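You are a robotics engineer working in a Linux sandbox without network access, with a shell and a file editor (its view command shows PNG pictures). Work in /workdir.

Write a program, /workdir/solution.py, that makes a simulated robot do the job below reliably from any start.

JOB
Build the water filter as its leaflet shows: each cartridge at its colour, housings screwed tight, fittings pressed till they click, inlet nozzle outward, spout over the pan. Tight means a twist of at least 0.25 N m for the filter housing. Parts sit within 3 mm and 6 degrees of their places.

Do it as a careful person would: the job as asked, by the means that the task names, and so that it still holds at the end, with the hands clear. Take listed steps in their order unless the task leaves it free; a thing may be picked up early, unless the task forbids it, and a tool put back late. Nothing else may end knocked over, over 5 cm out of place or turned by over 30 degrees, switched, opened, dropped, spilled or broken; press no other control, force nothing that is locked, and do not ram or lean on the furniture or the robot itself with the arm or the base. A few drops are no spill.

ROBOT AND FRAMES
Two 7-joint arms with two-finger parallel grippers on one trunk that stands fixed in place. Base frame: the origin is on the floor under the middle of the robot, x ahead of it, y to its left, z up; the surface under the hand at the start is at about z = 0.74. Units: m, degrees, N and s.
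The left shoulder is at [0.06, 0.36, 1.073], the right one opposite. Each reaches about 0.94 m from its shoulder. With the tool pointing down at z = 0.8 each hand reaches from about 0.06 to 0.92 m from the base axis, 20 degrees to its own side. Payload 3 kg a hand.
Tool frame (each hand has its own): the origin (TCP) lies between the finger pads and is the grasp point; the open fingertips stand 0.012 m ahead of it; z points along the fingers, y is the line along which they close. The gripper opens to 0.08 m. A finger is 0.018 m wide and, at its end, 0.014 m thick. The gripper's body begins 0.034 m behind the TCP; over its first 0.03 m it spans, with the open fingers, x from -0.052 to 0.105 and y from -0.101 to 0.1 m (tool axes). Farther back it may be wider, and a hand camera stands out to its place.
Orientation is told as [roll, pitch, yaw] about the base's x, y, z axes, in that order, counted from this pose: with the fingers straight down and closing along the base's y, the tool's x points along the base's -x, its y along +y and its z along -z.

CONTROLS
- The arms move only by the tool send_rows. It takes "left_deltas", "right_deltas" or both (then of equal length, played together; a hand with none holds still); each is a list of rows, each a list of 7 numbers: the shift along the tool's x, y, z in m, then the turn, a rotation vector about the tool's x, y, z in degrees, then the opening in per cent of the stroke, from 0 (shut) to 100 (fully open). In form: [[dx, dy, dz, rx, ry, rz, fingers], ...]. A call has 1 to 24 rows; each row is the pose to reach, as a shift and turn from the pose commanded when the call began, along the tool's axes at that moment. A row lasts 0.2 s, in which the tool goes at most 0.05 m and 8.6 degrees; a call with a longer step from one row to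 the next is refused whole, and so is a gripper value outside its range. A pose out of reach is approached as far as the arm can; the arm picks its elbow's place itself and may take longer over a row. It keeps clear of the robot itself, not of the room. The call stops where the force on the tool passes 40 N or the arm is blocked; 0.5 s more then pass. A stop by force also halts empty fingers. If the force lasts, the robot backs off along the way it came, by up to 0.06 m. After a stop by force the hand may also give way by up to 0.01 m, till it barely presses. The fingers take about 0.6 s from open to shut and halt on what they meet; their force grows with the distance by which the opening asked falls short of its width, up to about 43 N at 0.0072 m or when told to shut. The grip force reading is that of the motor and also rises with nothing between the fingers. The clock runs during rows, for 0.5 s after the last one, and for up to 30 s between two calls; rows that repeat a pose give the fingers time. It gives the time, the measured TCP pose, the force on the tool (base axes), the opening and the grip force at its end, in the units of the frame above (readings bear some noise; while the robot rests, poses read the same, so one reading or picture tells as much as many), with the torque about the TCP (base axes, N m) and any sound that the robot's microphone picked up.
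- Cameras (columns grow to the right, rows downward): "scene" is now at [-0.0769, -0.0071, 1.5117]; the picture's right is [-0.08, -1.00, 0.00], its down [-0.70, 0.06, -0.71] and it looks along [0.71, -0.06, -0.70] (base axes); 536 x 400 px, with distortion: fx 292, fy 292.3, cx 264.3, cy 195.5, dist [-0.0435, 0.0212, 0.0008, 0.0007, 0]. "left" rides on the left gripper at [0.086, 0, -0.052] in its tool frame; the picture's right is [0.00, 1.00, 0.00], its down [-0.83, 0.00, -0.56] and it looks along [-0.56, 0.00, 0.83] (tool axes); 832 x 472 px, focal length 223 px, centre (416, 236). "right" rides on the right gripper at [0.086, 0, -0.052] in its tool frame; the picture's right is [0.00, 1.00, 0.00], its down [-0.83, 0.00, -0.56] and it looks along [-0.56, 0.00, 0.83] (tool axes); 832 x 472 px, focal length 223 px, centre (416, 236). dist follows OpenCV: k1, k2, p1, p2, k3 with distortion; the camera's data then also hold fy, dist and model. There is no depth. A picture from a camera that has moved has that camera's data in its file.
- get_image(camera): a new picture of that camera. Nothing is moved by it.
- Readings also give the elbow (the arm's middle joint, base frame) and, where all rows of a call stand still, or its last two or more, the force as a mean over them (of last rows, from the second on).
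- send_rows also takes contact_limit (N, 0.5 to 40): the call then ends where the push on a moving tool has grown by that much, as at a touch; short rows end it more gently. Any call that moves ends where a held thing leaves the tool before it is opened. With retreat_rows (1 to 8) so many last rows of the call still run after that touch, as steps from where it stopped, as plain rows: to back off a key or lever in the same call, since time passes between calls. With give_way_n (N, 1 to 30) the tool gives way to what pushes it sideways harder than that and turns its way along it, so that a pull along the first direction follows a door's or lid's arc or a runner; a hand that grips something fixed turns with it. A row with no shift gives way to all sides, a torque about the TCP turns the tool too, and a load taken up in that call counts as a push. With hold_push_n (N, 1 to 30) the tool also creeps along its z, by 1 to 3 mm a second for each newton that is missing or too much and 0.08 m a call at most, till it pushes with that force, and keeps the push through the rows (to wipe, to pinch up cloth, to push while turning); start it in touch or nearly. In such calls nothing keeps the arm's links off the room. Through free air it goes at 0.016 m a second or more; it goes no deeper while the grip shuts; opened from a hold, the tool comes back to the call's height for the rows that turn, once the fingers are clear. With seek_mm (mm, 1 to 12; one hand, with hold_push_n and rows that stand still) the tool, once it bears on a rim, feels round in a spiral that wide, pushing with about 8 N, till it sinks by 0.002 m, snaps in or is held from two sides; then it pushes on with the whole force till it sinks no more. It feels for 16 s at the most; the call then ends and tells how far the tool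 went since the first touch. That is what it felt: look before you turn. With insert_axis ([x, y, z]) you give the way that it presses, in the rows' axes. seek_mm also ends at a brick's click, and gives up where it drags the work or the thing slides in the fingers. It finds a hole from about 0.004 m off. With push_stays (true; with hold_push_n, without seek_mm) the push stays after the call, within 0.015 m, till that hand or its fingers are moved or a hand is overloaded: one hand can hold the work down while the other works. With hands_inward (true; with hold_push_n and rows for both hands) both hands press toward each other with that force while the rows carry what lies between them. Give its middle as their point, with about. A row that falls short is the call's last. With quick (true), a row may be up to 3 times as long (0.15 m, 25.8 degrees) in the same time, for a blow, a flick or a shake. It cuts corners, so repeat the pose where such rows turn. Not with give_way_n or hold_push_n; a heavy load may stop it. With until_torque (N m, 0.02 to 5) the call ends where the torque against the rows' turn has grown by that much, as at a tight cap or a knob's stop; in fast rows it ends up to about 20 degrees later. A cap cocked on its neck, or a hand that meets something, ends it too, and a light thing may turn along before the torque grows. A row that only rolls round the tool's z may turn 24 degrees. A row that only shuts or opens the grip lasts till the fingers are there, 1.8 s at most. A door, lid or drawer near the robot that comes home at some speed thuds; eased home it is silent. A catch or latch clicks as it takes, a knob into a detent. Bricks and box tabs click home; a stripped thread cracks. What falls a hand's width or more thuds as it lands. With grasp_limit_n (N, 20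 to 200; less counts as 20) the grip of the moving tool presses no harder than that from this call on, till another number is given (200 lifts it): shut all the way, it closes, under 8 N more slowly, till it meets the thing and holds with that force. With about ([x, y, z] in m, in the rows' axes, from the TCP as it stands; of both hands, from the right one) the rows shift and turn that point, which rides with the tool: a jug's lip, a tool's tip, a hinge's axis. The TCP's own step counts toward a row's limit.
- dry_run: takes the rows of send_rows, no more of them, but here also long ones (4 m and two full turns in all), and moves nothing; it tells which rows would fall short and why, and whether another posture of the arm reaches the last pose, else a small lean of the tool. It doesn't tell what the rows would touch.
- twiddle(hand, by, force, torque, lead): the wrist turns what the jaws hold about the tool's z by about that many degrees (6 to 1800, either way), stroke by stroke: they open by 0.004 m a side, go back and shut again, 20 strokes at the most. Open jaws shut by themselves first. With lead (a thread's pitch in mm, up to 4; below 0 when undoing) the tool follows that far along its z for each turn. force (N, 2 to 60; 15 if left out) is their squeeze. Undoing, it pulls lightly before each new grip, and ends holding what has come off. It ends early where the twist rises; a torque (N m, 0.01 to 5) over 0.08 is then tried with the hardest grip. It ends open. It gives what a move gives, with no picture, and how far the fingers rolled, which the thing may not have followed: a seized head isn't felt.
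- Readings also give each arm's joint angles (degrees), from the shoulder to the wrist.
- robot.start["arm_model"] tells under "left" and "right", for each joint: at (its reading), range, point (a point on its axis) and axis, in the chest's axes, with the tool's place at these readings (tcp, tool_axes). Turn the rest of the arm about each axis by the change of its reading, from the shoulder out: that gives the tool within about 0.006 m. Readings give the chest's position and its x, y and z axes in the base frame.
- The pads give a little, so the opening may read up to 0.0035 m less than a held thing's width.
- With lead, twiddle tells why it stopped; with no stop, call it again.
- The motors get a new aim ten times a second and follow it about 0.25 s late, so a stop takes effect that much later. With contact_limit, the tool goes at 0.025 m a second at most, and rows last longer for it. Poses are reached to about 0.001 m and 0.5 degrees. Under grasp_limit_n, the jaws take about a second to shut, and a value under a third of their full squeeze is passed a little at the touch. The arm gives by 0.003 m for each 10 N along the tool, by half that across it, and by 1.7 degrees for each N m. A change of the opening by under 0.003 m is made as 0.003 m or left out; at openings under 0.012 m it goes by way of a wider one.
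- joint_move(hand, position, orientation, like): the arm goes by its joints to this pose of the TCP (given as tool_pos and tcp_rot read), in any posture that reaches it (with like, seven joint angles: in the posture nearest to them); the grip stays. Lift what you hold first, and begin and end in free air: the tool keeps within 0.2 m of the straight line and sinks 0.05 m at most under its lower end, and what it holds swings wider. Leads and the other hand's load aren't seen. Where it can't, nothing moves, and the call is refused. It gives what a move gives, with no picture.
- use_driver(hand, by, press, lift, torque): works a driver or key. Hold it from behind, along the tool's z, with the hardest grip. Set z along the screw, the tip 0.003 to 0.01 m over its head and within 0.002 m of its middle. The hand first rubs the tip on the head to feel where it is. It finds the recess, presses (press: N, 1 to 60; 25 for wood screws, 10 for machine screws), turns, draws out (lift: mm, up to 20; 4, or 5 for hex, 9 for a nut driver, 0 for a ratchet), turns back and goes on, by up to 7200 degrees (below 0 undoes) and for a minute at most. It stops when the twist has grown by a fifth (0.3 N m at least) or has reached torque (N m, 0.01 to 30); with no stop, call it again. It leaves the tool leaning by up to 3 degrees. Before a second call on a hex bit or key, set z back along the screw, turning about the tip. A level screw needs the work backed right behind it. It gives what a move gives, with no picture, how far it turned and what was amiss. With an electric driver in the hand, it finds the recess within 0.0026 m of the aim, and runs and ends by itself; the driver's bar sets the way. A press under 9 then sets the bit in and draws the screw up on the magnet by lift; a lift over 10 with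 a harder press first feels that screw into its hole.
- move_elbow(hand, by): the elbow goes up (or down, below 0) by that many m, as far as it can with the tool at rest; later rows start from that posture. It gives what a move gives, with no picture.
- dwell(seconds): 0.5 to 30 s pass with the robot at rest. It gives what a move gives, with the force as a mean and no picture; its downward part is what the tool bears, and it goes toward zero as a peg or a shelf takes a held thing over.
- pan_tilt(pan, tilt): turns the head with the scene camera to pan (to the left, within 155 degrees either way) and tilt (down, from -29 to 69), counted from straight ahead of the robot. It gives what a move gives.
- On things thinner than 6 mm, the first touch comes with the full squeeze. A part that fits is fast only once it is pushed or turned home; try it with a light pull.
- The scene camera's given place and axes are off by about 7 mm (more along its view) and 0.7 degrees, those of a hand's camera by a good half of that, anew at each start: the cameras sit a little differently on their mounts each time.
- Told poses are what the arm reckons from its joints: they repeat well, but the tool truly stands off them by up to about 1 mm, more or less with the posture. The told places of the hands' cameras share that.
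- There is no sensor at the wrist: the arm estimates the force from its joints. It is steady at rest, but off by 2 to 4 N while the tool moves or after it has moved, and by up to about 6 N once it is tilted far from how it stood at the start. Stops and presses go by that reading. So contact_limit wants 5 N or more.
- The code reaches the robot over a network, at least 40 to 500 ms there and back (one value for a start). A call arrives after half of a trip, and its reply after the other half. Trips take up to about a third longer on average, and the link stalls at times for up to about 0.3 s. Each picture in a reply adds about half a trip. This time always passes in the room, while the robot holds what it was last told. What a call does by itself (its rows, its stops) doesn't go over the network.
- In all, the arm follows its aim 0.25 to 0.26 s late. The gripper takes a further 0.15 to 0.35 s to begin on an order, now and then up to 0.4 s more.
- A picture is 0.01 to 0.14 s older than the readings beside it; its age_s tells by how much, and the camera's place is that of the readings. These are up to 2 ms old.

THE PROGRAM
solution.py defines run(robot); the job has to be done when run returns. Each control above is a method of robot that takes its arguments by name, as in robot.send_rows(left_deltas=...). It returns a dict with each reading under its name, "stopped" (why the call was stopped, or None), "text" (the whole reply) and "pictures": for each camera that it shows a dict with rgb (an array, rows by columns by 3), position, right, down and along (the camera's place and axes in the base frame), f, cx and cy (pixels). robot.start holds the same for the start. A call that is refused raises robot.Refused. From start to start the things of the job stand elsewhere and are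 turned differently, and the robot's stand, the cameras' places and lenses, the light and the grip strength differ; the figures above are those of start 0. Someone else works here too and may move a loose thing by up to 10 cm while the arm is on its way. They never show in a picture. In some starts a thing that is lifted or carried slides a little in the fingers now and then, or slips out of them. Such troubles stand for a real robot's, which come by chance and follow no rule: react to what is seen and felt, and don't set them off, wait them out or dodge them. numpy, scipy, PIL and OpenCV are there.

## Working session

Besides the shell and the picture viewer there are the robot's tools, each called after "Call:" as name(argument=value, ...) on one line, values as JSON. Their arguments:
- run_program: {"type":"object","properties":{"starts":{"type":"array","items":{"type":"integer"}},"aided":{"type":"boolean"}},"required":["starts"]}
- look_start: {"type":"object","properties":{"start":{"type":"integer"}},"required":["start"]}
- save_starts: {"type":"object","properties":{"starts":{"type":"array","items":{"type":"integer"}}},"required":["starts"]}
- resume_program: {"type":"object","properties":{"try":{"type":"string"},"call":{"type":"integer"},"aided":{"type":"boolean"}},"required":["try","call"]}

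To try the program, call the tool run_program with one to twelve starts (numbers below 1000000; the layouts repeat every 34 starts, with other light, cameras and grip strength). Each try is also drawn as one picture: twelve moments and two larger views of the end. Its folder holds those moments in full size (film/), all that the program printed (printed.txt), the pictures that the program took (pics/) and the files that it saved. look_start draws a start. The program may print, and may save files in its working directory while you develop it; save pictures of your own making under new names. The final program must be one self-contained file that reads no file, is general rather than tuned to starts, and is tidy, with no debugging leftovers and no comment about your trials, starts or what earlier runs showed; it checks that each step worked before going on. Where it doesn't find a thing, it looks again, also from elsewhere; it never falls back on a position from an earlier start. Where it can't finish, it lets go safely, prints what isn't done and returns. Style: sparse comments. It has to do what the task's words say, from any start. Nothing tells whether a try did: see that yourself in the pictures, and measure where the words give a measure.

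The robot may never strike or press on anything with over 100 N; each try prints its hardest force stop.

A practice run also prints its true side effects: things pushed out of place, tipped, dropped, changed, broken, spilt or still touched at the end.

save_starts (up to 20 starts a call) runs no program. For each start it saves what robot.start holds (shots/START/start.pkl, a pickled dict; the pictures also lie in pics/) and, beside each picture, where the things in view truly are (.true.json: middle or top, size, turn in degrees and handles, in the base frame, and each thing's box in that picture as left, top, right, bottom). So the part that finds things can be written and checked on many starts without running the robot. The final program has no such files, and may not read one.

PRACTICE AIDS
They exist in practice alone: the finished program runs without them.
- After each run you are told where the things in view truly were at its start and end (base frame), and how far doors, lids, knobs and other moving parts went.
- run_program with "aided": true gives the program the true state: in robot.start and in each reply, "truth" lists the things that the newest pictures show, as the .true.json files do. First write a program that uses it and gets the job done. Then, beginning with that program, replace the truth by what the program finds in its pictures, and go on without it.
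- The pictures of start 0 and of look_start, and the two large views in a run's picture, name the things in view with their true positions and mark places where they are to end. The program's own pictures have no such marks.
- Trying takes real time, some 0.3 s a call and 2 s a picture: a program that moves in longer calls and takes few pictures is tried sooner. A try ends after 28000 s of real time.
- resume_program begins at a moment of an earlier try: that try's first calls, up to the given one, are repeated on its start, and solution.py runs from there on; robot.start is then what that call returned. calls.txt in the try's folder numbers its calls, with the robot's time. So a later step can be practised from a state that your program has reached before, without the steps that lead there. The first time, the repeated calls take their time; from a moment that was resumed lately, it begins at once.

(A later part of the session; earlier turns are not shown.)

```bash
cd /workdir; cat src/i_job.py; cat dev/t9.py; cat dev/t10.py
```

```text
# The leaflet's steps, and the way through them.


class Seat:
    """Where a part belongs. Counted from there in mm, it comes in from entry, is in below inside, and is let go of at hold.

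    The shut hand may sink lower than that.
    """

    def __init__(self, kind, at, z, entry, inside, snaps=False, hold=0, yaws=(0,)):
        self.kind, self.pose, self.snaps, self.yaws = kind, kind.standing(*at, z), snaps, np.array(yaws)
        self.entry, self.inside, self.hold = entry / 1e3, inside / 1e3, hold / 1e3
        self.sink = 0.015 if kind is RING else 0.0012 * snaps

    def targets(self):
        return np.vstack([self.kind.alike(pose) for pose in lifted(self.pose, self.hold) @ turn(Z, self.yaws)])

    def misfit(self, part):
        """How far a part is beside and above this seat, and by how many degrees it is askew."""
        offset = place(part.pose) - place(self.pose)
        return norm(offset[:2]), offset[2], mismatch(self.kind, self.targets(), part.pose)[1].min()

    def has(self, part):
        """Whether the part is in this seat, though maybe not home."""
        limits = 0.003 + self.kind.radius / 6, min(self.entry, 0.02), 45 if part.fast else 20
        return np.all(np.less(self.misfit(part), (0.018, 0.02, 35) if self.kind is RING else limits))

    def is_home(self, part, slack):
        if self.snaps or self.kind is HOUSING and not part.fast:
            return part.fast
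        limits = 0.0025, min(0.004, self.entry / 2), max(3, np.degrees(0.002 / self.kind.radius))
        return np.all(np.less(self.misfit(part), np.multiply(limits, slack + (part.fast and not self.hold))))


STEPS = [[Seat(LINK, (-50, 92), 782.3, 11, 5, True), Seat(LINK, (-50, 26), 782.3, 11, 5, True), Seat(SIEVE, (-50, 150), 779.5, 16, 5)],
         [Seat(STOPPER, (-50, -24), 782.3, 11, 6, True), Seat(VALVE, (-50, -66), 781.5, 12, 7.5, True), Seat(ELBOW, (-50, 150), 780, 27, 8, True)],
         [Seat(COLLAR, (45, -135), 779.5, 20, 12), Seat(KNOB, (-50, -66), 803, 13.5, 7, True), Seat(PAN, (-40, -135), 779.7, 7, 2.2)],
         [*[Seat(RING, at, 779.5, 30, 30, hold=28) for at in BOSSES], Seat(GRID, (-40, -135), 782, 17.5, 4)],
         [Seat(kind, at, 791.3, 19.5, 6) for kind, at in zip(CARTRIDGES, BOSSES)],
         [Seat(HOUSING, at, 783.5, 106, 12, hold=7.5) for at in BOSSES],
         [Seat(SPOUT, (45, -135), 782.2, 17, 4, True)]]
SPOUT_STAND = Seat(SPOUT, (154.7, -184.8), 751, 18.5, 5.5, yaws=range(0, 360, 15))
STAGES = 'direct', 'stand', 'fetch'
PAN_FRAME = np.array([-0.04, -0.135, 0.78])
SPOTS = np.array([PAN_FRAME, *itertools.product((-0.16, -0.23), np.arange(-0.36, 0.5, 0.06), [TABLE])])


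class Job(Worker):
    def where(self, part):
        return self.arm.pose @ part.pose if part.held else part.pose

    def resting(self, part, seat, poses, extra=0.0):
        """Free places on a level top for a part turned like these poses, with costs. Large parts await their turn at the sides."""
        kind, others, waits = part.kind, self.bench.known(part)[len(FIXED):], part.kind is not seat.kind
        turned = (turn(Z, np.arange(0, 360, 30))[:, None] @ frame(poses[:, :3, :3])).reshape(-1, 4, 4)
        turned = lifted(turned, 0.0003 - apply(turned, kind.cloud.points)[..., 2].min(1))
        upright, way = (abs(turned[:, 2, 2]) > 0.95).all(), norm((SPOTS - place(self.where(part)))[:, :2])
        costs = 2 * way + 3 * norm(SPOTS - place(seat.pose)) + waits * (3 * (kind in LARGE) * (abs(SPOTS[:, 1]) < 0.28) + 5 * (way < 0.08))
        costs[0] = costs.min() if upright and kind.radius < 0.036 and not waits else np.inf
        costs[distance(others + BOARD[:1], SPOTS + Z * 0.02) < min(kind.radius, 0.055) + 0.005] = np.inf
        costs += 30 * np.maximum(kind.radius + 0.04 - distance(others + ROOM[1:], SPOTS), 0)
        best = leading(SPOTS[:, 1] > 0.03, costs, 2)
        targets = (shift(SPOTS[best])[:, None] @ turned).reshape(-1, 4, 4)
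        costs = np.repeat(costs[best] - costs.min(), len(turned)) + np.resize(extra, len(targets))
        costs += 0.7 * (1 + targets[:, 0, 2]) * (not upright)
        free = kind.cloud.clearance(targets, others + BOARD[:1] + ROOM[1:]) > 0.012
        targets, costs = targets[free], costs[free]
        if upright:
            return targets, costs
        return np.vstack([lifted(targets, drop) for drop in (0, 0.004, 0.009)]), np.concatenate([costs, costs + 1, costs + 2.5])

    def direct(self, part, seat, obstacles):
        """A plan that takes the part to its seat in one go."""
        plan = abs(part.pose[2, 2]) > 0.9 and Planner(part, obstacles, self.arms, 22).best(seat.targets(), 0, 3, seat.sink)
        return plan or Planner(part, obstacles, self.arms).best(seat.targets(), 0, 1, seat.sink)

    def stand(self, part, seat, obstacles):
        """A plan that stands the part up where there is room to take it from above."""
        if part.kind is SPOUT:
            return seat.kind is SPOUT and not SPOUT_STAND.has(part) and self.direct(part, SPOUT_STAND, obstacles)
        goals = self.resting(part, seat, np.array([SAME, turn(X, 180)][:1 + part.kind.ends]))
        plan = abs(part.pose[2, 2]) > 0.9 and Planner(part, obstacles, self.arms, 22).best(*goals)
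        return plan or Planner(part, obstacles, self.arms).best(*goals)

    def fetch(self, part, seat, obstacles):
        """A plan that lays the part on its side on the front of the table, or so nearly that it tips over by itself."""
        kind, up = part.kind, part.pose[2, :3]
        if abs(up[2]) > 0.7:
            sides = kind.flats if kind.turns else circle(1, 1, 8)
            slants = (0,) if kind in LARGE else (0, 0.5)
            poses = np.array([swing(unit(side + slant * up), Z) for slant in slants for side in sides])
            extra = 3 * abs(poses[:, 2, 2]) + 3 * (kind is SPOUT) * (poses[:, 2, 1] > 0)
            return Planner(part, obstacles, self.arms).best(*self.resting(part, seat, poses, extra))
        goals = self.resting(part, seat, kind.levelled(part.pose)[None])
        plan = Planner(part, obstacles, self.arms, 55).best(*goals)
        if not (plan and plan.cost < 4.5):
            return Planner(part, obstacles, self.arms, 55, rough=True).best(*goals) or plan
        return plan

    def stages(self, part, seat):
        """The stages that would bring a part on toward the seat, or out of the way if it isn't its turn."""
        upright = part.pose[2, 2] > 0.7 or part.kind.ends and part.pose[2, 2] < -0.7
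        if part.kind is not seat.kind:
            return STAGES[1:] if upright or part.kind in LARGE else STAGES[2:]
        return STAGES[:1] if part.stage == 'stand' and upright else STAGES[:2] if part.stage == 'fetch' else STAGES

    def best_move(self, parts, seat, without=(), more=()):
        """A good plan of the earliest stage that has one, or else the cheapest; as if some parts were gone, or more solids there."""
        plans = []
        for k, stage in enumerate(STAGES):
            for part in (p for p in parts if stage in self.stages(p, seat)):
                plan = getattr(self, stage)(part, seat, self.bench.known(part, *without) + list(more))
                if plan:
                    plan.cost, plan.stage = plan.cost + 4 * k, stage
                    plans.append(plan)
            if any(plan.cost < 4 * k + 8 for plan in plans):
                break
        return min(plans, key=lambda plan: plan.cost, default=None)

    def make_room(self, parts, seat, depth=0):
        """A plan that moves aside something that keeps the hand from these parts, or from the seat."""
        points = np.array([place(p.pose) + Z * 0.04 for p in parts] + [place(seat.pose)])
        near = sorted(self.bench.loose(*parts), key=lambda other: distance(other.solids(), points).min())[:6]
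        if not self.best_move(parts, seat, near):
            return None
        suspects = next(([other] for other in near if self.best_move(parts, seat, [other])), near[:3])
        plan = next(filter(None, (self.best_move([other], seat) for other in suspects)), None)
        return plan or not depth and self.make_room(suspects[:1], seat, 1)

    def in_the_way(self, parts, seat):
        """Loose parts that lie on the seat, or that would be shut in behind the filter once it stands tall."""
        loose = self.bench.loose(*parts)
        yield from (p for p in loose if seat.kind.cloud.clearance(seat.pose, p.solids())[0] < 0.002)
        tall = [solid for later in STEPS[5] for solid in moved(later.pose, HOUSING.solids)]
        for part in (p for p in loose if seat.kind in CARTRIDGES and p.kind in (HOUSING, SPOUT) and p.pose[0, 3] > 0.08):
            if abs(part.pose[1, 3]) < 0.3 and not SPOUT_STAND.has(part) and not self.best_move([part], seat, self.bench.loose(), tall):
                yield part

    def move(self, parts, seat):
        """Take one of the parts a stage nearer to the seat, or first what is in the way."""
        choices = itertools.chain(([other] for other in self.in_the_way(parts, seat)), [parts])
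        plan = next(filter(None, (self.best_move(some, seat) or self.make_room(some, seat) for some in choices)), None)
        if not plan:
            for part in parts:
                self.study(part)
            raise Trouble(f"the {seat.kind.name} can't be got at")
        self.take(plan)
        plan.part.stage = plan.stage
        if plan.stage == 'direct':
            self.insert(seat)
        elif plan.stage == 'stand' and plan.part.kind is SPOUT:
            self.insert(SPOUT_STAND)
        else:
            self.set_down(*plan.goals)

    def advance(self, seat, slack):
        """Do the next thing toward filling a seat."""
        for part in self.bench.missing():
            if part.last is not None and part.pose is None:
                self.search(part)
                part.last = None
        parts = [p for p in self.bench.loose() if p.kind is seat.kind]
        part = next((p for p in parts if seat.has(p)), None)
        if not parts:
            self.search(self.bench.missing(seat.kind)[0])
        elif not part:
            self.move(parts, seat)
        elif seat.is_home(part, slack):
            askew = self.bearing(seat, part) if seat.kind in HANDLES else 0
            if abs(askew) > 3 * slack:
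                return self.swivel(seat, part, askew)
            part.seat = seat
            self.review(seat)
        elif seat.kind is HOUSING and part.pushes < 4:
            self.screw(seat, part)
        elif seat.kind is RING and part.pushes < 4 and seat.misfit(part)[0] > (0.003, 0.001)[part.pushes % 2] and seat.misfit(part)[1] > 0.005:
            self.centre(seat, part)
        elif part.pushes < (5 if seat.kind is RING else 2 * seat.snaps):
            self.press(seat, part)
        else:
            self.move([part], seat)

    def review(self, seat):
        """Before the housings go on and at the end, see that what only rests in its seat is still there."""
        kinds = CARTRIDGES if seat.kind in CARTRIDGES else [PAN, GRID] * (seat.kind is SPOUT)
        parts = [p for p in self.bench.placed() if p.seat and p.kind in kinds]
        if parts and len(parts) == len(kinds):
            middle = np.mean([place(p.pose) for p in parts], 0)
            self.audit(self.observe(middle, 0.04 * len(parts), 2, [], *parts), parts)

    def recover(self, seat=None):
        """Put down what is held, on a stand, on a free place or else right below, and go up."""
        arm = self.arm
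        for remedy in range(0 if seat else 2, 4):
            try:
                pose = arm.load and arm.load.kind.levelled(self.where(arm.load))
                if arm.load and remedy == 0 and arm.load.kind is SPOUT and pose[2, 2] > 0.7:
                    self.insert(SPOUT_STAND)
                elif arm.load and remedy == 1:
                    self.set_down(*self.resting(arm.load, seat, pose[None]))
                elif arm.load and remedy > 1:
                    arm.slide(lifted(arm.pose, TABLE - arm.pose[2, 3]), 0.004, contact_limit=5)
                    self.release().lose()
                if not arm.load:
                    return arm.escape(self.obstacles())
            except Trouble:
                continue

    def reconsider(self, seat, thorough):
        """After repeated trouble, look afresh at the loose parts round the seat, or at all of them."""
        self.park()
        for part in self.bench.loose():
            if thorough:
                part.lose()
            elif norm(place(part.pose) - place(seat.pose)) < part.kind.radius + 0.07:
                self.study(part)
        if thorough:
            self.bench.take_stock(self.survey())

    def empty_seats(self):
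        """The seats that are still to be filled, step by step."""
        filled = [part.seat for part in self.bench.parts]
        return list(filter(None, ([seat for seat in step if seat not in filled] for step in STEPS)))

    def build(self):
        tries, troubles = collections.Counter(), collections.Counter()
        while self.empty_seats():
            seat = min(self.empty_seats()[0], key=lambda seat: tries[seat] // 12)
            tries[seat] += 1
            if tries[seat] > 36:
                raise Trouble(f"the {seat.kind.name} can't be fitted")
            try:
                if troubles[seat] >= 4:
                    troubles[seat] = 0
                    self.reconsider(seat, tries[seat] > 10)
                self.advance(seat, 1 + max(tries[seat] - 5, 0) / 12)
            except (Trouble, ValueError):
                troubles[seat] += 1
                self.recover(seat)


def run(robot):
    job = Job(robot)
    try:
        job.begin(robot)
        job.build()
    except Trouble as trouble:
        print('Stopped:', trouble)
    finally:
        job.recover()
    try:
        job.park()
    except Trouble:
        print("The arm couldn't be drawn back.")
    if job.empty_seats():
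        print('Not fitted:', ', '.join(seat.kind.name for step in job.empty_seats() for seat in step))
from lib import *
for run,ck,si in (('025_start12',104,1),('025_start8',132,1),('025_start16',40,0),('025_start16',104,0),('025_start17',142,1)):
    job=checkpoint(run,ck); seat=STEPS[0][si]; parts=[p for p in job.bench.loose() if p.kind is LINK]; t=time.time()
    pl=job.best_move(parts,seat) or job.make_room(parts,seat); print(run,ck,pl and (pl.part.kind.name,pl.stage,mm(pl.part.pose)),showplan(pl),'%.0fs'%(time.time()-t))
    if pl:
        arm=job.arm=pl.arm; arm.opening=arm.gap=pl.gap; print('   route',arm.route(backed(pl.part.pose@pl.tool,0.04),pl.posture,job.obstacles(),0.93)[0] is not None, np.unique((place(pl.goals[0])[:,:2]*1e3).round(),axis=0).tolist())
from lib import *
job=checkpoint('025_start16',104); seat=STEPS[0][0]; parts=[p for p in job.bench.loose() if p.kind is LINK]
p=min(parts,key=lambda q:q.pose[0,3]); print(p.pose.round(2))
pl=job.fetch(p,seat,job.bench.known(p)); arm=job.arm=pl.arm; arm.opening=arm.gap=pl.gap; O=job.obstacles(); hover=backed(p.pose@pl.tool,0.04)
print(np.degrees(pl.posture).round(), arm.way_out(hover,O), arm.way_out(arm.pose,O))
ends=np.array([arm.pose,hover]); postures=np.array([arm.q,pl.posture])
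for h in (0.93,0.86,1.0):
    raised=lifted(ends,np.maximum(h-ends[:,2,3],0)); over=arm.converge(raised,postures); print(h,np.degrees(over).round())
    if np.isfinite(over).all():
        path=np.linspace(*over,30); print(arm.link_clearance(path,O).min(), arm.clearance(arm.chain(path)[0],O).min())
# bar grip
obs=job.bench.known(p)
for run,ck in (('025_start16',40),('025_start16',104)):
  job=checkpoint(run,ck); p=min([q for q in job.bench.loose() if q.kind is LINK],key=lambda q:q.pose[0,3]); obs=job.bench.known(p)
  for g in LINK.tips[2:]:
    F=list(holds([g],p.pose,55,15)); 
    if not F: print('no fam'); continue
    T=np.concatenate([f[0] for f in F]); w=np.full(len(T),g[1])
    a=hand_clearance(p.pose@T,w+0.005,obs,0.001)>0.0003; b=hand_clearance(T,w+0.0005,LINK.solids,0.001)>-0.0003
    c=way_in(p.pose@T[a&b],w[a&b]+0.006,obs+p.solids()) if (a&b).any() else np.zeros(0)
    print(len(T),a.sum(),b.sum(),(a&b).sum(),(c>0.0003).sum(), c.max() if len(c) else None)
```

```bash
cd /workdir; cat src/g_eyes.py; cat dev/hooks.py
```

```text
# Looking about with both arms. A survey pose is the tool's place in mm, its yaw and its pitch.

SURVEY = {'left': [(-44, 51, 935, 0, 9), (23, 126, 969, -60, 0), (50, 301, 958, 0, 14), (128, 294, 939, -170, 34), (128, 81, 909, 180, 34)],
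          'right': [(-64, -52, 935, 0, 9), (-17, -147, 970, 60, 0), (-58, -281, 923, 0, 19), (118, -325, 950, 170, 34), (148, -122, 960, 180, 35)]}
OUTSKIRTS = {'left': [(0, 470, 930, 0, 25), (-200, 400, 930, 30, 30), (-210, 200, 920, 0, 30), (-150, 30, 920, -60, 30)],
             'right': [(-170, -480, 930, 0, 25), (-200, -330, 930, -30, 30), (-210, -170, 920, 0, 30), (-150, -30, 920, 60, 30)]}


class Lookout:
    """Keeps track of the bench. One arm works at a time while the other is parked."""

    def __init__(self, robot):
        self.arms, self.bench = [Arm(robot, side) for side in ('left', 'right')], Bench()
        self.arm = self.arms[1]

    def obstacles(self, *without):
        return self.bench.known(*without) + [solid for arm in self.arms if arm is not self.arm for solid in arm.solids()]

    def park(self):
        rests = self.arm.anchor @ shift(REST * (1, self.arm.sign, 1) + np.outer((0, 0.05, 0.1), X)) @ DOWN
        self.arm.rise(self.obstacles())
        self.arm.reach(rests, np.arange(3), self.obstacles() + self.bench.unsure())

    def use(self, arm):
        if arm is not self.arm:
            self.park()
            self.arm = arm
        return arm

    def handy(self, point):
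        return min(self.arms, key=lambda arm: max(0.76, norm(apply(arm.anchor, arm.pivots[0]) - point)) + 0.01 * (arm is not self.arm))

    def tour(self, arm, stops):
        views = []
        self.use(arm).rise(self.obstacles())
        arm.grip(0.08)
        for *at, yaw, pitch in stops[arm.side]:
            obstacles = self.obstacles() + self.bench.unsure()
            tools = lifted(shift(np.array(at) / 1e3) @ turn(Z, yaw) @ turn(Y, pitch) @ DOWN, np.arange(4) * 0.025)
            try:
                arm.reach(tools, np.where(arm.clearance(tools, obstacles) > 0.012, np.arange(4), np.inf), obstacles)
                views.append(arm.look())
            except Trouble:
                arm.rise(self.obstacles())
        return views

    def begin(self, robot):
        """Find the base, calibrate both cameras on it and take stock."""
        base, match = find_base([View(arm, robot.start['pictures'][arm.side]) for arm in self.arms])
        for back in (0.1, -0.05) if match < 0.6 else ():
            for arm in self.arms:
                arm.slide(shift(0.55 - back, 0.22 * arm.sign, 1.1) @ DOWN)
            base, match = max(find_base([arm.look() for arm in self.arms]), (base, match), key=lambda found: found[1])
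        if match < 0.4:
            raise Trouble("the filter's base isn't to be seen")
        for arm in self.arms:
            arm.anchor = inverse(base)
        views = []
        for arm in self.arms:
            for _ in range(3):
                own = self.tour(arm, SURVEY)
                if len(own) > 2 and calibrate(arm, own) > 0.5:
                    break
            views += own
        self.bench.take_stock(views)
        if self.bench.missing():
            self.bench.take_stock(views + [view for arm in self.arms[::-1] for view in self.tour(arm, OUTSKIRTS)])

    def survey(self):
        return [view for arm in self.arms for stops in (SURVEY, OUTSKIRTS) for view in self.tour(arm, stops)]

    def observe(self, centre, size, count, views=(), *without):
        """Views of a place from several sides, beginning with the given ones."""
        arm, views = self.use(self.handy(centre)), list(views)
        obstacles = self.obstacles() + self.bench.unsure()
        while len(views) < count:
            eyes = [place(view.pose) for view in views]
            arm.reach(*viewpoints(arm, centre, size, self.bench.known(*without), obstacles, eyes), obstacles)
            views.append(arm.look())
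        return views

    def register(self, views, point):
        """Correct the working arm's anchor for the place it is at by the marks in view; or both for good, if the base has slid."""
        arm, cover = self.arm, self.bench.known()[len(FIXED):] + SLAB + MOUNTS
        cover += moved(arm.pose, arm.load.solids()) if arm.load else []
        arm.anchor = arm.datum
        pairs = [(Window(view, cover, np.array([0.04, 0, 0.78]), 0.2), MARKS) for view in views if view.arm is arm]
        pairs = [pair for pair in pairs if not pair[0].empty]
        if pairs:
            cameras = inverse(np.array([window.pose for window, _ in pairs]))
            slid = lambda x: shift(x[:3]) @ about(point, spin(Z * x[3]))
            fit = lambda size, reaches: align(pairs, lambda x: cameras @ slid(x), (size, size, 1e-6, 2.5 * size), reaches)
            x, edges = fit(0.001, (3, 2.5, 2, 1.5))
            if edges.sum() < 0.6 * len(edges):
                far, more = fit(0.008, (10, 8, 6, 4, 3, 2, 1.5))
                if more.sum() > max(100, (max(edges.mean(), 0.45) + 0.12) * len(more)):
                    for each in self.arms:
                        each.anchor = each.datum = inverse(slid(far)) @ each.datum
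                    return
            if edges.sum() > max(30, 0.4 * len(edges)):
                arm.anchor = inverse(slid(x)) @ arm.datum

    def locate(self, part, views, resting):
        """Fit a part afresh near where it should be; False if it isn't to be seen there."""
        search = Search(part.kind, views, self.bench.known(part), place(part.pose), 0.02)
        size = min(0.005, part.kind.radius / 4)
        starts = nudge(part.pose, RANDOM.normal(0, 1, (400, 6)) * np.repeat([size, size / part.kind.radius], 3))
        found = search.best(starts, [part.pose], part.trust)
        fit = found and (search.rested(found) if resting else found)
        if not found or all(f.quality < 0.4 and f.edges < 0.55 for f in (found, fit)):
            return False
        part.settle(found, part.kind.nearest(fit.pose, part.pose))
        return True

    def study(self, part, views=(), resting=True):
        """Look at a part from four sides with an open mind; it goes missing if it isn't there."""
        part.trust, part.studied = 0.0, True
        self.arm.rise(self.obstacles())
        with contextlib.suppress(Trouble):
            if self.locate(part, self.observe(place(part.pose), part.kind.radius, 4, views, part), resting):
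                return
        self.arm.escape(self.obstacles())
        part.lose()
        raise Trouble(f"the {part.kind.name} isn't where it was")

    def check(self, part, resting=False):
        """See where a part has come to be: from where the hand is and from another side, or else from all sides."""
        views = [self.arm.look()]
        with contextlib.suppress(Trouble):
            views = self.observe(place(part.pose), part.kind.radius, 2, views, part)
            if not resting:
                self.register(views, place(part.pose))
            if self.locate(part, views, resting):
                return
        self.study(part, views[1:], resting)

    def bearing(self, seat, part):
        """See by how many degrees a part that is home is turned in its seat."""
        views = self.observe(place(seat.pose), part.kind.radius, 2, [], part)
        self.register(views, place(seat.pose))
        search = Search(part.kind, views, self.bench.known(part), place(seat.pose), 0.01)
        fits = [search.refine(seat.pose @ turn(Z, yaw), (5e-4, 5e-4, 5e-4, 0.005, 0.005, 0.1)) for yaw in range(-40, 41, 5)]
        best = max(fits, key=lambda found: found.edges + found.fill / 2)
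        if best.edges < 0.25:
            self.study(part, views, False)
            raise Trouble(f"the {part.kind.name} isn't to be seen in its seat")
        part.pose = best.pose
        return np.degrees(rotvec(best.pose @ inverse(seat.pose))[2])

    def audit(self, views, parts):
        """Make sure that these parts are still where they were."""
        gone = []
        for part in parts:
            search = Search(part.kind, views, self.bench.known(part), place(part.pose), 0.01)
            found = search.refine(part.pose, reaches=(3, 2, 1.5)) if search.windows else None
            if found and found.seen > 0.6 * len(search.windows) and found.edges < 0.25 and found.fill < 0.05:
                gone.append(part)
        for part in gone:
            part.lose()
        if gone:
            raise Trouble('things have been moved')

    def inspect(self, *rivals):
        """Fit the held part in the fingers. One view hardly tells depth, so the likely ways for it to move come first."""
        arm, part, view = self.arm, self.arm.load, self.arm.look()
        prior, (_, closing, ahead) = arm.pose @ part.pose, arm.pose[:3, :3].T
        search = Search(part.kind, [view], self.bench.known(), place(prior), 0.03, loose=False)
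        if not search.windows:
            return view
        across, down = np.cross(unit(place(prior) - place(view.pose)), closing), closing * closing[2] - Z
        guesses = [(across * mm, 0.012 * mm * mm) for mm in (0, 1.5, -1.5, 3, -3)]
        guesses += [(way * mm, doubt) for way, doubt in ((down, 0.1), (ahead, 0.16)) for mm in (3, 6, 9, 13, 17)]
        guesses = [(shift(step / 1e3) @ prior, doubt) for step, doubt in guesses]
        guesses += [(arm.pose @ pose, 0.1) for pose in rivals if mismatch(part.kind, pose, part.pose)[1] > 5]
        found = [search.refine(pose, (5e-4, 3e-4, 5e-4, 0.008, 0.012, 0.008), arm.pose) for pose, _ in guesses]
        best = found[np.argmax([1.5 * f.edges + 0.5 * f.fill - doubt for f, (_, doubt) in zip(found, guesses)])]
        if best.edges < 0.5:
            doubt = lambda poses: 0.5 * norm(rotvec(poses @ inverse(prior))) + 15 * norm(place(poses) - place(prior))
            steps = RANDOM.normal(0, 1, (1500, 6)) * (0.003, 0.0003, 0.004, 0.06, 0.3, 0.1)
            trials = arm.pose @ shift(steps[:, :3]) @ spin(steps[:, 3:]) @ part.pose
            for trial in (prior, *trials[np.argsort(doubt(trials) - search.merit(trials))[:5]]):
                other = search.refine(trial, (0.001, 4e-4, 0.001, 0.03, 0.06, 0.04), arm.pose)
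                if other.edges - doubt(other.pose) > best.edges - doubt(best.pose) + 0.06 and other.fill > best.fill - 0.1:
                    best = other
        if best.edges > 0.28:
            part.pose = inverse(arm.pose) @ best.pose
        elif best.fill < 0.3 and best.seen > 0.3:
            raise Trouble(f"the {part.kind.name} isn't to be seen in the fingers")
        return view

    def confirm(self, part):
        """Whether a part that seems to be found bears a close look; if not, that place counts as vacant."""
        with contextlib.suppress(Trouble):
            self.study(part)
            return True
        self.bench.vacant.append(Solid(part.last, [0.012] * 3, ''))
        part.last = None
        return False

    def search(self, part):
        """Look for a missing part: round where it was, then over the whole bench, then closely from place to place."""
        places, self.bench.vacant = [] if part.last is None else [place(part.last)[:2]], []
        for at in places + [None, *itertools.product((0.16, 0.02), (-0.32, -0.16, 0, 0.16, 0.32))]:
            views = self.survey() if at is None else self.observe(np.array([min(at[0], 0.17), at[1], 0.77]), 0.08, 3)
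            for least in (0.58, 0.52, 0.46):
                missing = self.bench.missing(part.kind)
                self.bench.sweep(part.kind, views, BENCH if at is None else [(middle - 0.17, middle + 0.17) for middle in at], 4, least)
                if any([self.confirm(p) for p in missing if p.pose is not None]):
                    return


# ---- development hooks (not part of the solution) ----
import pickle, time as _time, traceback as _tb, io as _io, os as _os
LOG = open('log.txt', 'w')
_S = dict(calls=0, t='0', views=0, t0=_time.time(), note='', ck=0)
KINDS = {k.name: k for k in LARGE + SMALL}
SEATS = [s for step in STEPS for s in step]
def log(*a):
    LOG.write(' '.join(str(x) for x in a) + '\n'); LOG.flush()
def mm(T): return '(%.1f %.1f %.1f)' % tuple(place(T) * 1e3)
def tilt(T): return '%.0f' % angle(T[:3, 2], Z)
def clock(): return f"[c{_S['calls']} t{_S['t']} r{_time.time() - _S['t0']:.0f} u{_time.process_time():.0f}]"
class _Robot:
    def __init__(s, robot): s.r, s.start, s.Refused = robot, robot.start, robot.Refused
    def __getattr__(s, name):
        def f(**k):
            out = getattr(s.r, name)(**k); _S['calls'] += 1; _S['t'] = out.get('time_s', _S['t']); _S['reply'] = out; return out
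        return f
def wrap(cls, name):
    def deco(f):
        old = getattr(cls, name); setattr(cls, name, lambda *a, **k: f(old, *a, **k))
    return deco
@wrap(Arm, 'call')
def _(old, self, control, aim=None, **k):
    try:
        return old(self, control, aim, **k)
    finally:
        keep = [l for l in self.text.split('\n') if l.strip() and not (l.startswith(('left_', 'right_', 'chest', 'head', 'time_s')) or 'joints allow' in l or 'stops so far' in l)]
        keep = [l.replace('the force on the tool changed by as much as was asked', 'touch').split('; the commanded pose')[0] for l in keep]
        o = {a: b for a, b in k.items() if not a.endswith('deltas') and a not in ('hand', 'position', 'orientation', 'like', 'seconds')}
        e = f" dq={np.abs(np.degrees(self.q) - k['like']).max():.0f}" if control == 'joint_move' else ''
        log(f"    c{_S['calls']} {_S['t']} {self.side[0]} {control[:5]} {o or ''} p={mm(self.pose)} F={np.round(_S['reply'].get(self.side + '_contact_force', 0)).tolist()} gap={self.gap * 1e3:.1f}{e} {'! ' + str(keep) if keep else ''}")
@wrap(Arm, 'look')
def _(old, arm):
    v = old(arm); _S['views'] += 1; v.n = _S['views']
    d = dict(png=cv2.imencode('.png', v.rgb)[1], lens=v.lens, tool=v.tool, gap=v.gap, anchor=arm.anchor, mount=arm.mount, balance=arm.balance, side=arm.side,
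             parts=[(p.kind.name, p.pose, p.held) for p in _S['job'].bench.parts], truth=_S['reply'].get('truth'), call=_S['calls'])
    pickle.dump(d, open(f'v{v.n:03d}.pkl', 'wb')); return v
@wrap(Arm, 'lower')
def _(old, arm, goal, force):
    h = old(arm, goal, force); log(f'   lower {force} N -> {h * 1e3:.1f} clicks {arm.clicks} xy {((place(arm.pose) - place(goal))[:2] * 1e3).round(1)}'); return h
@wrap(Search, 'best')
def _(old, s, *a):
    f = _S['found'] = old(s, *a); return f
@wrap(Search, 'refine')
def _(old, s, *a, **k):
    f = old(s, *a, **k); _S.setdefault('refined', []).append((s.kind, f)); del _S['refined'][:-24]; return f
def sight(f): return f'q {f.quality:.2f} e {f.edges:.2f} f {f.fill:.2f} s {f.seen:.1f} lead {f.lead:.2f}' if f else 'none'
@wrap(Lookout, 'locate')
def _(old, job, part, views, resting):
    b = part.pose; ok = old(job, part, views, resting)
    log(f"  LOCATE v{[v.n for v in views]} {part.kind.name} {mm(b)} -> {mm(part.pose) + ' tilt ' + tilt(part.pose) + ' turn %.1f' % mismatch(part.kind, b, part.pose)[1] if ok else 'LOST'} {sight(_S['found'])}")
    return ok
@wrap(Lookout, 'inspect')
def _(old, job, *r):
    part = job.arm.load; b = part.pose; _S['refined'] = []
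    try: return old(job, *r)
    finally:
        if part.held:
            T = job.arm.pose @ part.pose; fs = [f for _, f in _S['refined']]; k = int(np.argmin([abs(f.pose - T).max() for f in fs])) if fs else 0
            log(f"  INHAND v{_S['views']} {mm(b)} d {((place(part.pose) - place(b)) * 1e3).round(1)} r {np.degrees(rotvec(part.pose @ inverse(b))).round(1)} #{k} {sight(fs[k]) if fs else ''}")
@wrap(Lookout, 'bearing')
def _(old, job, seat, part):
    _S['refined'] = []; a = old(job, seat, part); f = next(f for _, f in _S['refined'] if f.pose is part.pose)
    log(f"  BEARING v{_S['views']} {part.kind.name} {a:.1f} {mm(part.pose)} tilt {angle(part.pose[:3, 2], Z):.1f} {sight(f)}"); return a
@wrap(Lookout, 'audit')
def _(old, job, views, parts):
    _S['refined'] = []
    try: old(job, views, parts)
    finally: log(f'   audit v{views[0].n}', *[f'{k.name[:4]} {f.edges:.2f}/{f.fill:.2f}/{f.seen:.1f}' for k, f in _S['refined']])
_align = align
def align(*a):
    x, e = _align(*a); _S['align'] = (x, e); return x, e
@wrap(Lookout, 'register')
def _(old, job, views, point):
    d = job.arm.datum; old(job, views, point); x, e = _S['align']; a = job.arm
    log(f"   register {((apply(d @ inverse(a.anchor), point) - point)[:2] * 1e3).round(1)} {rotvec(d @ inverse(a.anchor))[2] * 1e3:.1f} n {len(e)} e {e.mean() if len(e) else 0:.2f}{' SLID' if a.datum is not d else ''}")
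_calibrate = calibrate
def calibrate(arm, views):
    e = _calibrate(arm, views); log('CALIBRATE', arm.side, len(views), round(e, 2), mm(inverse(arm.anchor))); return e
@wrap(Bench, 'sweep')
def _(old, bench, kind, views, *a):
    was = bench.missing(kind); old(bench, kind, views, *a)
    for p in was:
        if p.pose is not None: log(f"  FOUND {kind.name} {mm(p.pose)} tilt {tilt(p.pose)} az {np.degrees(np.arctan2(p.pose[1, 2], p.pose[0, 2])):.0f} least {a[-1]} last {sight(_S['found'])}")
def show(pl): return f'{pl.cost:.1f} {pl.arm.side[0]} w{pl.width * 1e3:.0f}+{(pl.gap - pl.width) * 1e3:.0f} lean {angle((pl.part.pose @ pl.tool)[:3, 2], -Z):.0f}' if pl else 'none'
for _n in ('direct', 'stand', 'fetch'):
    @wrap(Job, _n)
    def _(old, job, part, seat, obs, n=_n):
        t = _time.time(); pl = old(job, part, seat, obs); log(f"  plan {n} {part.kind.name} {mm(part.pose)} tilt {tilt(part.pose)} {'w/o' if len(obs) < len(job.bench.known(part)) else ''} {show(pl)} {_time.time() - t:.1f}s"); return pl
for _n in ('take', 'insert', 'set_down', 'press', 'centre', 'screw', 'search', 'recover', 'make_room', 'study', 'reconsider', 'swivel'):
    @wrap(Job, _n)
    def _(old, job, *a, n=_n):
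        what = f'{a[0].stage} {a[0].part.kind.name} {show(a[0])} tcp {mm(a[0].tool)}' if n == 'take' else a[0].kind.name if a and hasattr(a[0], 'kind') else ''
        log(f' {n.upper()} {what} {clock()}')
        try: return old(job, *a)
        except Trouble as e:
            if n == 'recover' or n == 'set_down': log(' trouble in', n, e)
            raise
@wrap(Worker, 'carry')
def _(old, job, *a):
    T = old(job, *a); log(f'  carried to {mm(T)} tilt {tilt(T)} lean {angle(job.arm.pose[:3, 2], -Z):.0f} {clock()}'); return T
def _state(job):
    parts = job.bench.parts; plain = lambda o: {k: v for k, v in vars(o).items() if k not in ('robot', 'kind', 'load', 'seat')}
    return dict(arms=[plain(a) for a in job.arms], arm=job.arms.index(job.arm), parts=[plain(p) for p in parts], views=_S['views'], calls=_S['calls'],
                done={SEATS.index(p.seat): k for k, p in enumerate(parts) if p.seat}, start=_S['start'])
def restore(job, d):
    parts = job.bench.parts
    for a, s in zip(job.arms, d['arms']): vars(a).update({'datum': s['anchor'], **s})
    for p, s in zip(parts, d['parts']): vars(p).update(s)
    job.arm = job.arms[d['arm']]
    for k, v in d['done'].items(): parts[v].seat = SEATS[k]
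    _S['views'], _S['calls'] = d['views'], d['calls']
@wrap(Job, 'advance')
def _(old, job, seat, slack):
    if not job.arm.load: pickle.dump(_state(job), open(f"ck{_S['calls']:04d}.pkl", 'wb'))
    log(f'== {seat.kind.name} {mm(seat.pose)} {clock()}')
    if _S['calls'] > LIMIT or _time.time() - _S['t0'] > REAL or SEATS.index(seat) >= STOP: raise KeyboardInterrupt
    try:
        old(job, seat, slack); part = next((p for p in job.bench.parts if p.seat is seat), None)
    except (Trouble, ValueError) as e:
        log(' TROUBLE', e if isinstance(e, Trouble) else _tb.format_exc()); _S['troubles'] = _S.get('troubles', 0) + 1
        if _S['troubles'] > TROUBLES: raise KeyboardInterrupt
        raise
    if part: log(f'DONE {seat.kind.name} off {((place(part.pose) - place(seat.pose)) * 1e3).round(1)} turn {mismatch(seat.kind, seat.pose, part.pose)[1]:.1f} {clock()}')
@wrap(Lookout, 'begin')
def _(old, job, robot):
    _S['job'] = job
    restore(job, _S['resume']) if RESUME else old(job, robot)
    log('MISSING', [p.kind.name for p in job.bench.missing()], clock())
RESUME, LIMIT, REAL, STOP, TROUBLES = None, 4000, 9000, 99, 12
_run = run
def run(robot):
    r = _S['robot'] = _Robot(robot)
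    if RESUME:
        _S['resume'] = pickle.load(open(RESUME, 'rb')); r.start = _S['resume']['start']
    _S['start'] = {**r.start, 'pictures': {k: {a: b for a, b in v.items() if a != 'rgb'} for k, v in r.start['pictures'].items()}}
    try: _run(r)
    except KeyboardInterrupt: log('CUT SHORT'); print('cut short')
    except Exception: log(_tb.format_exc()); print('exception')
    log('END', clock())
```

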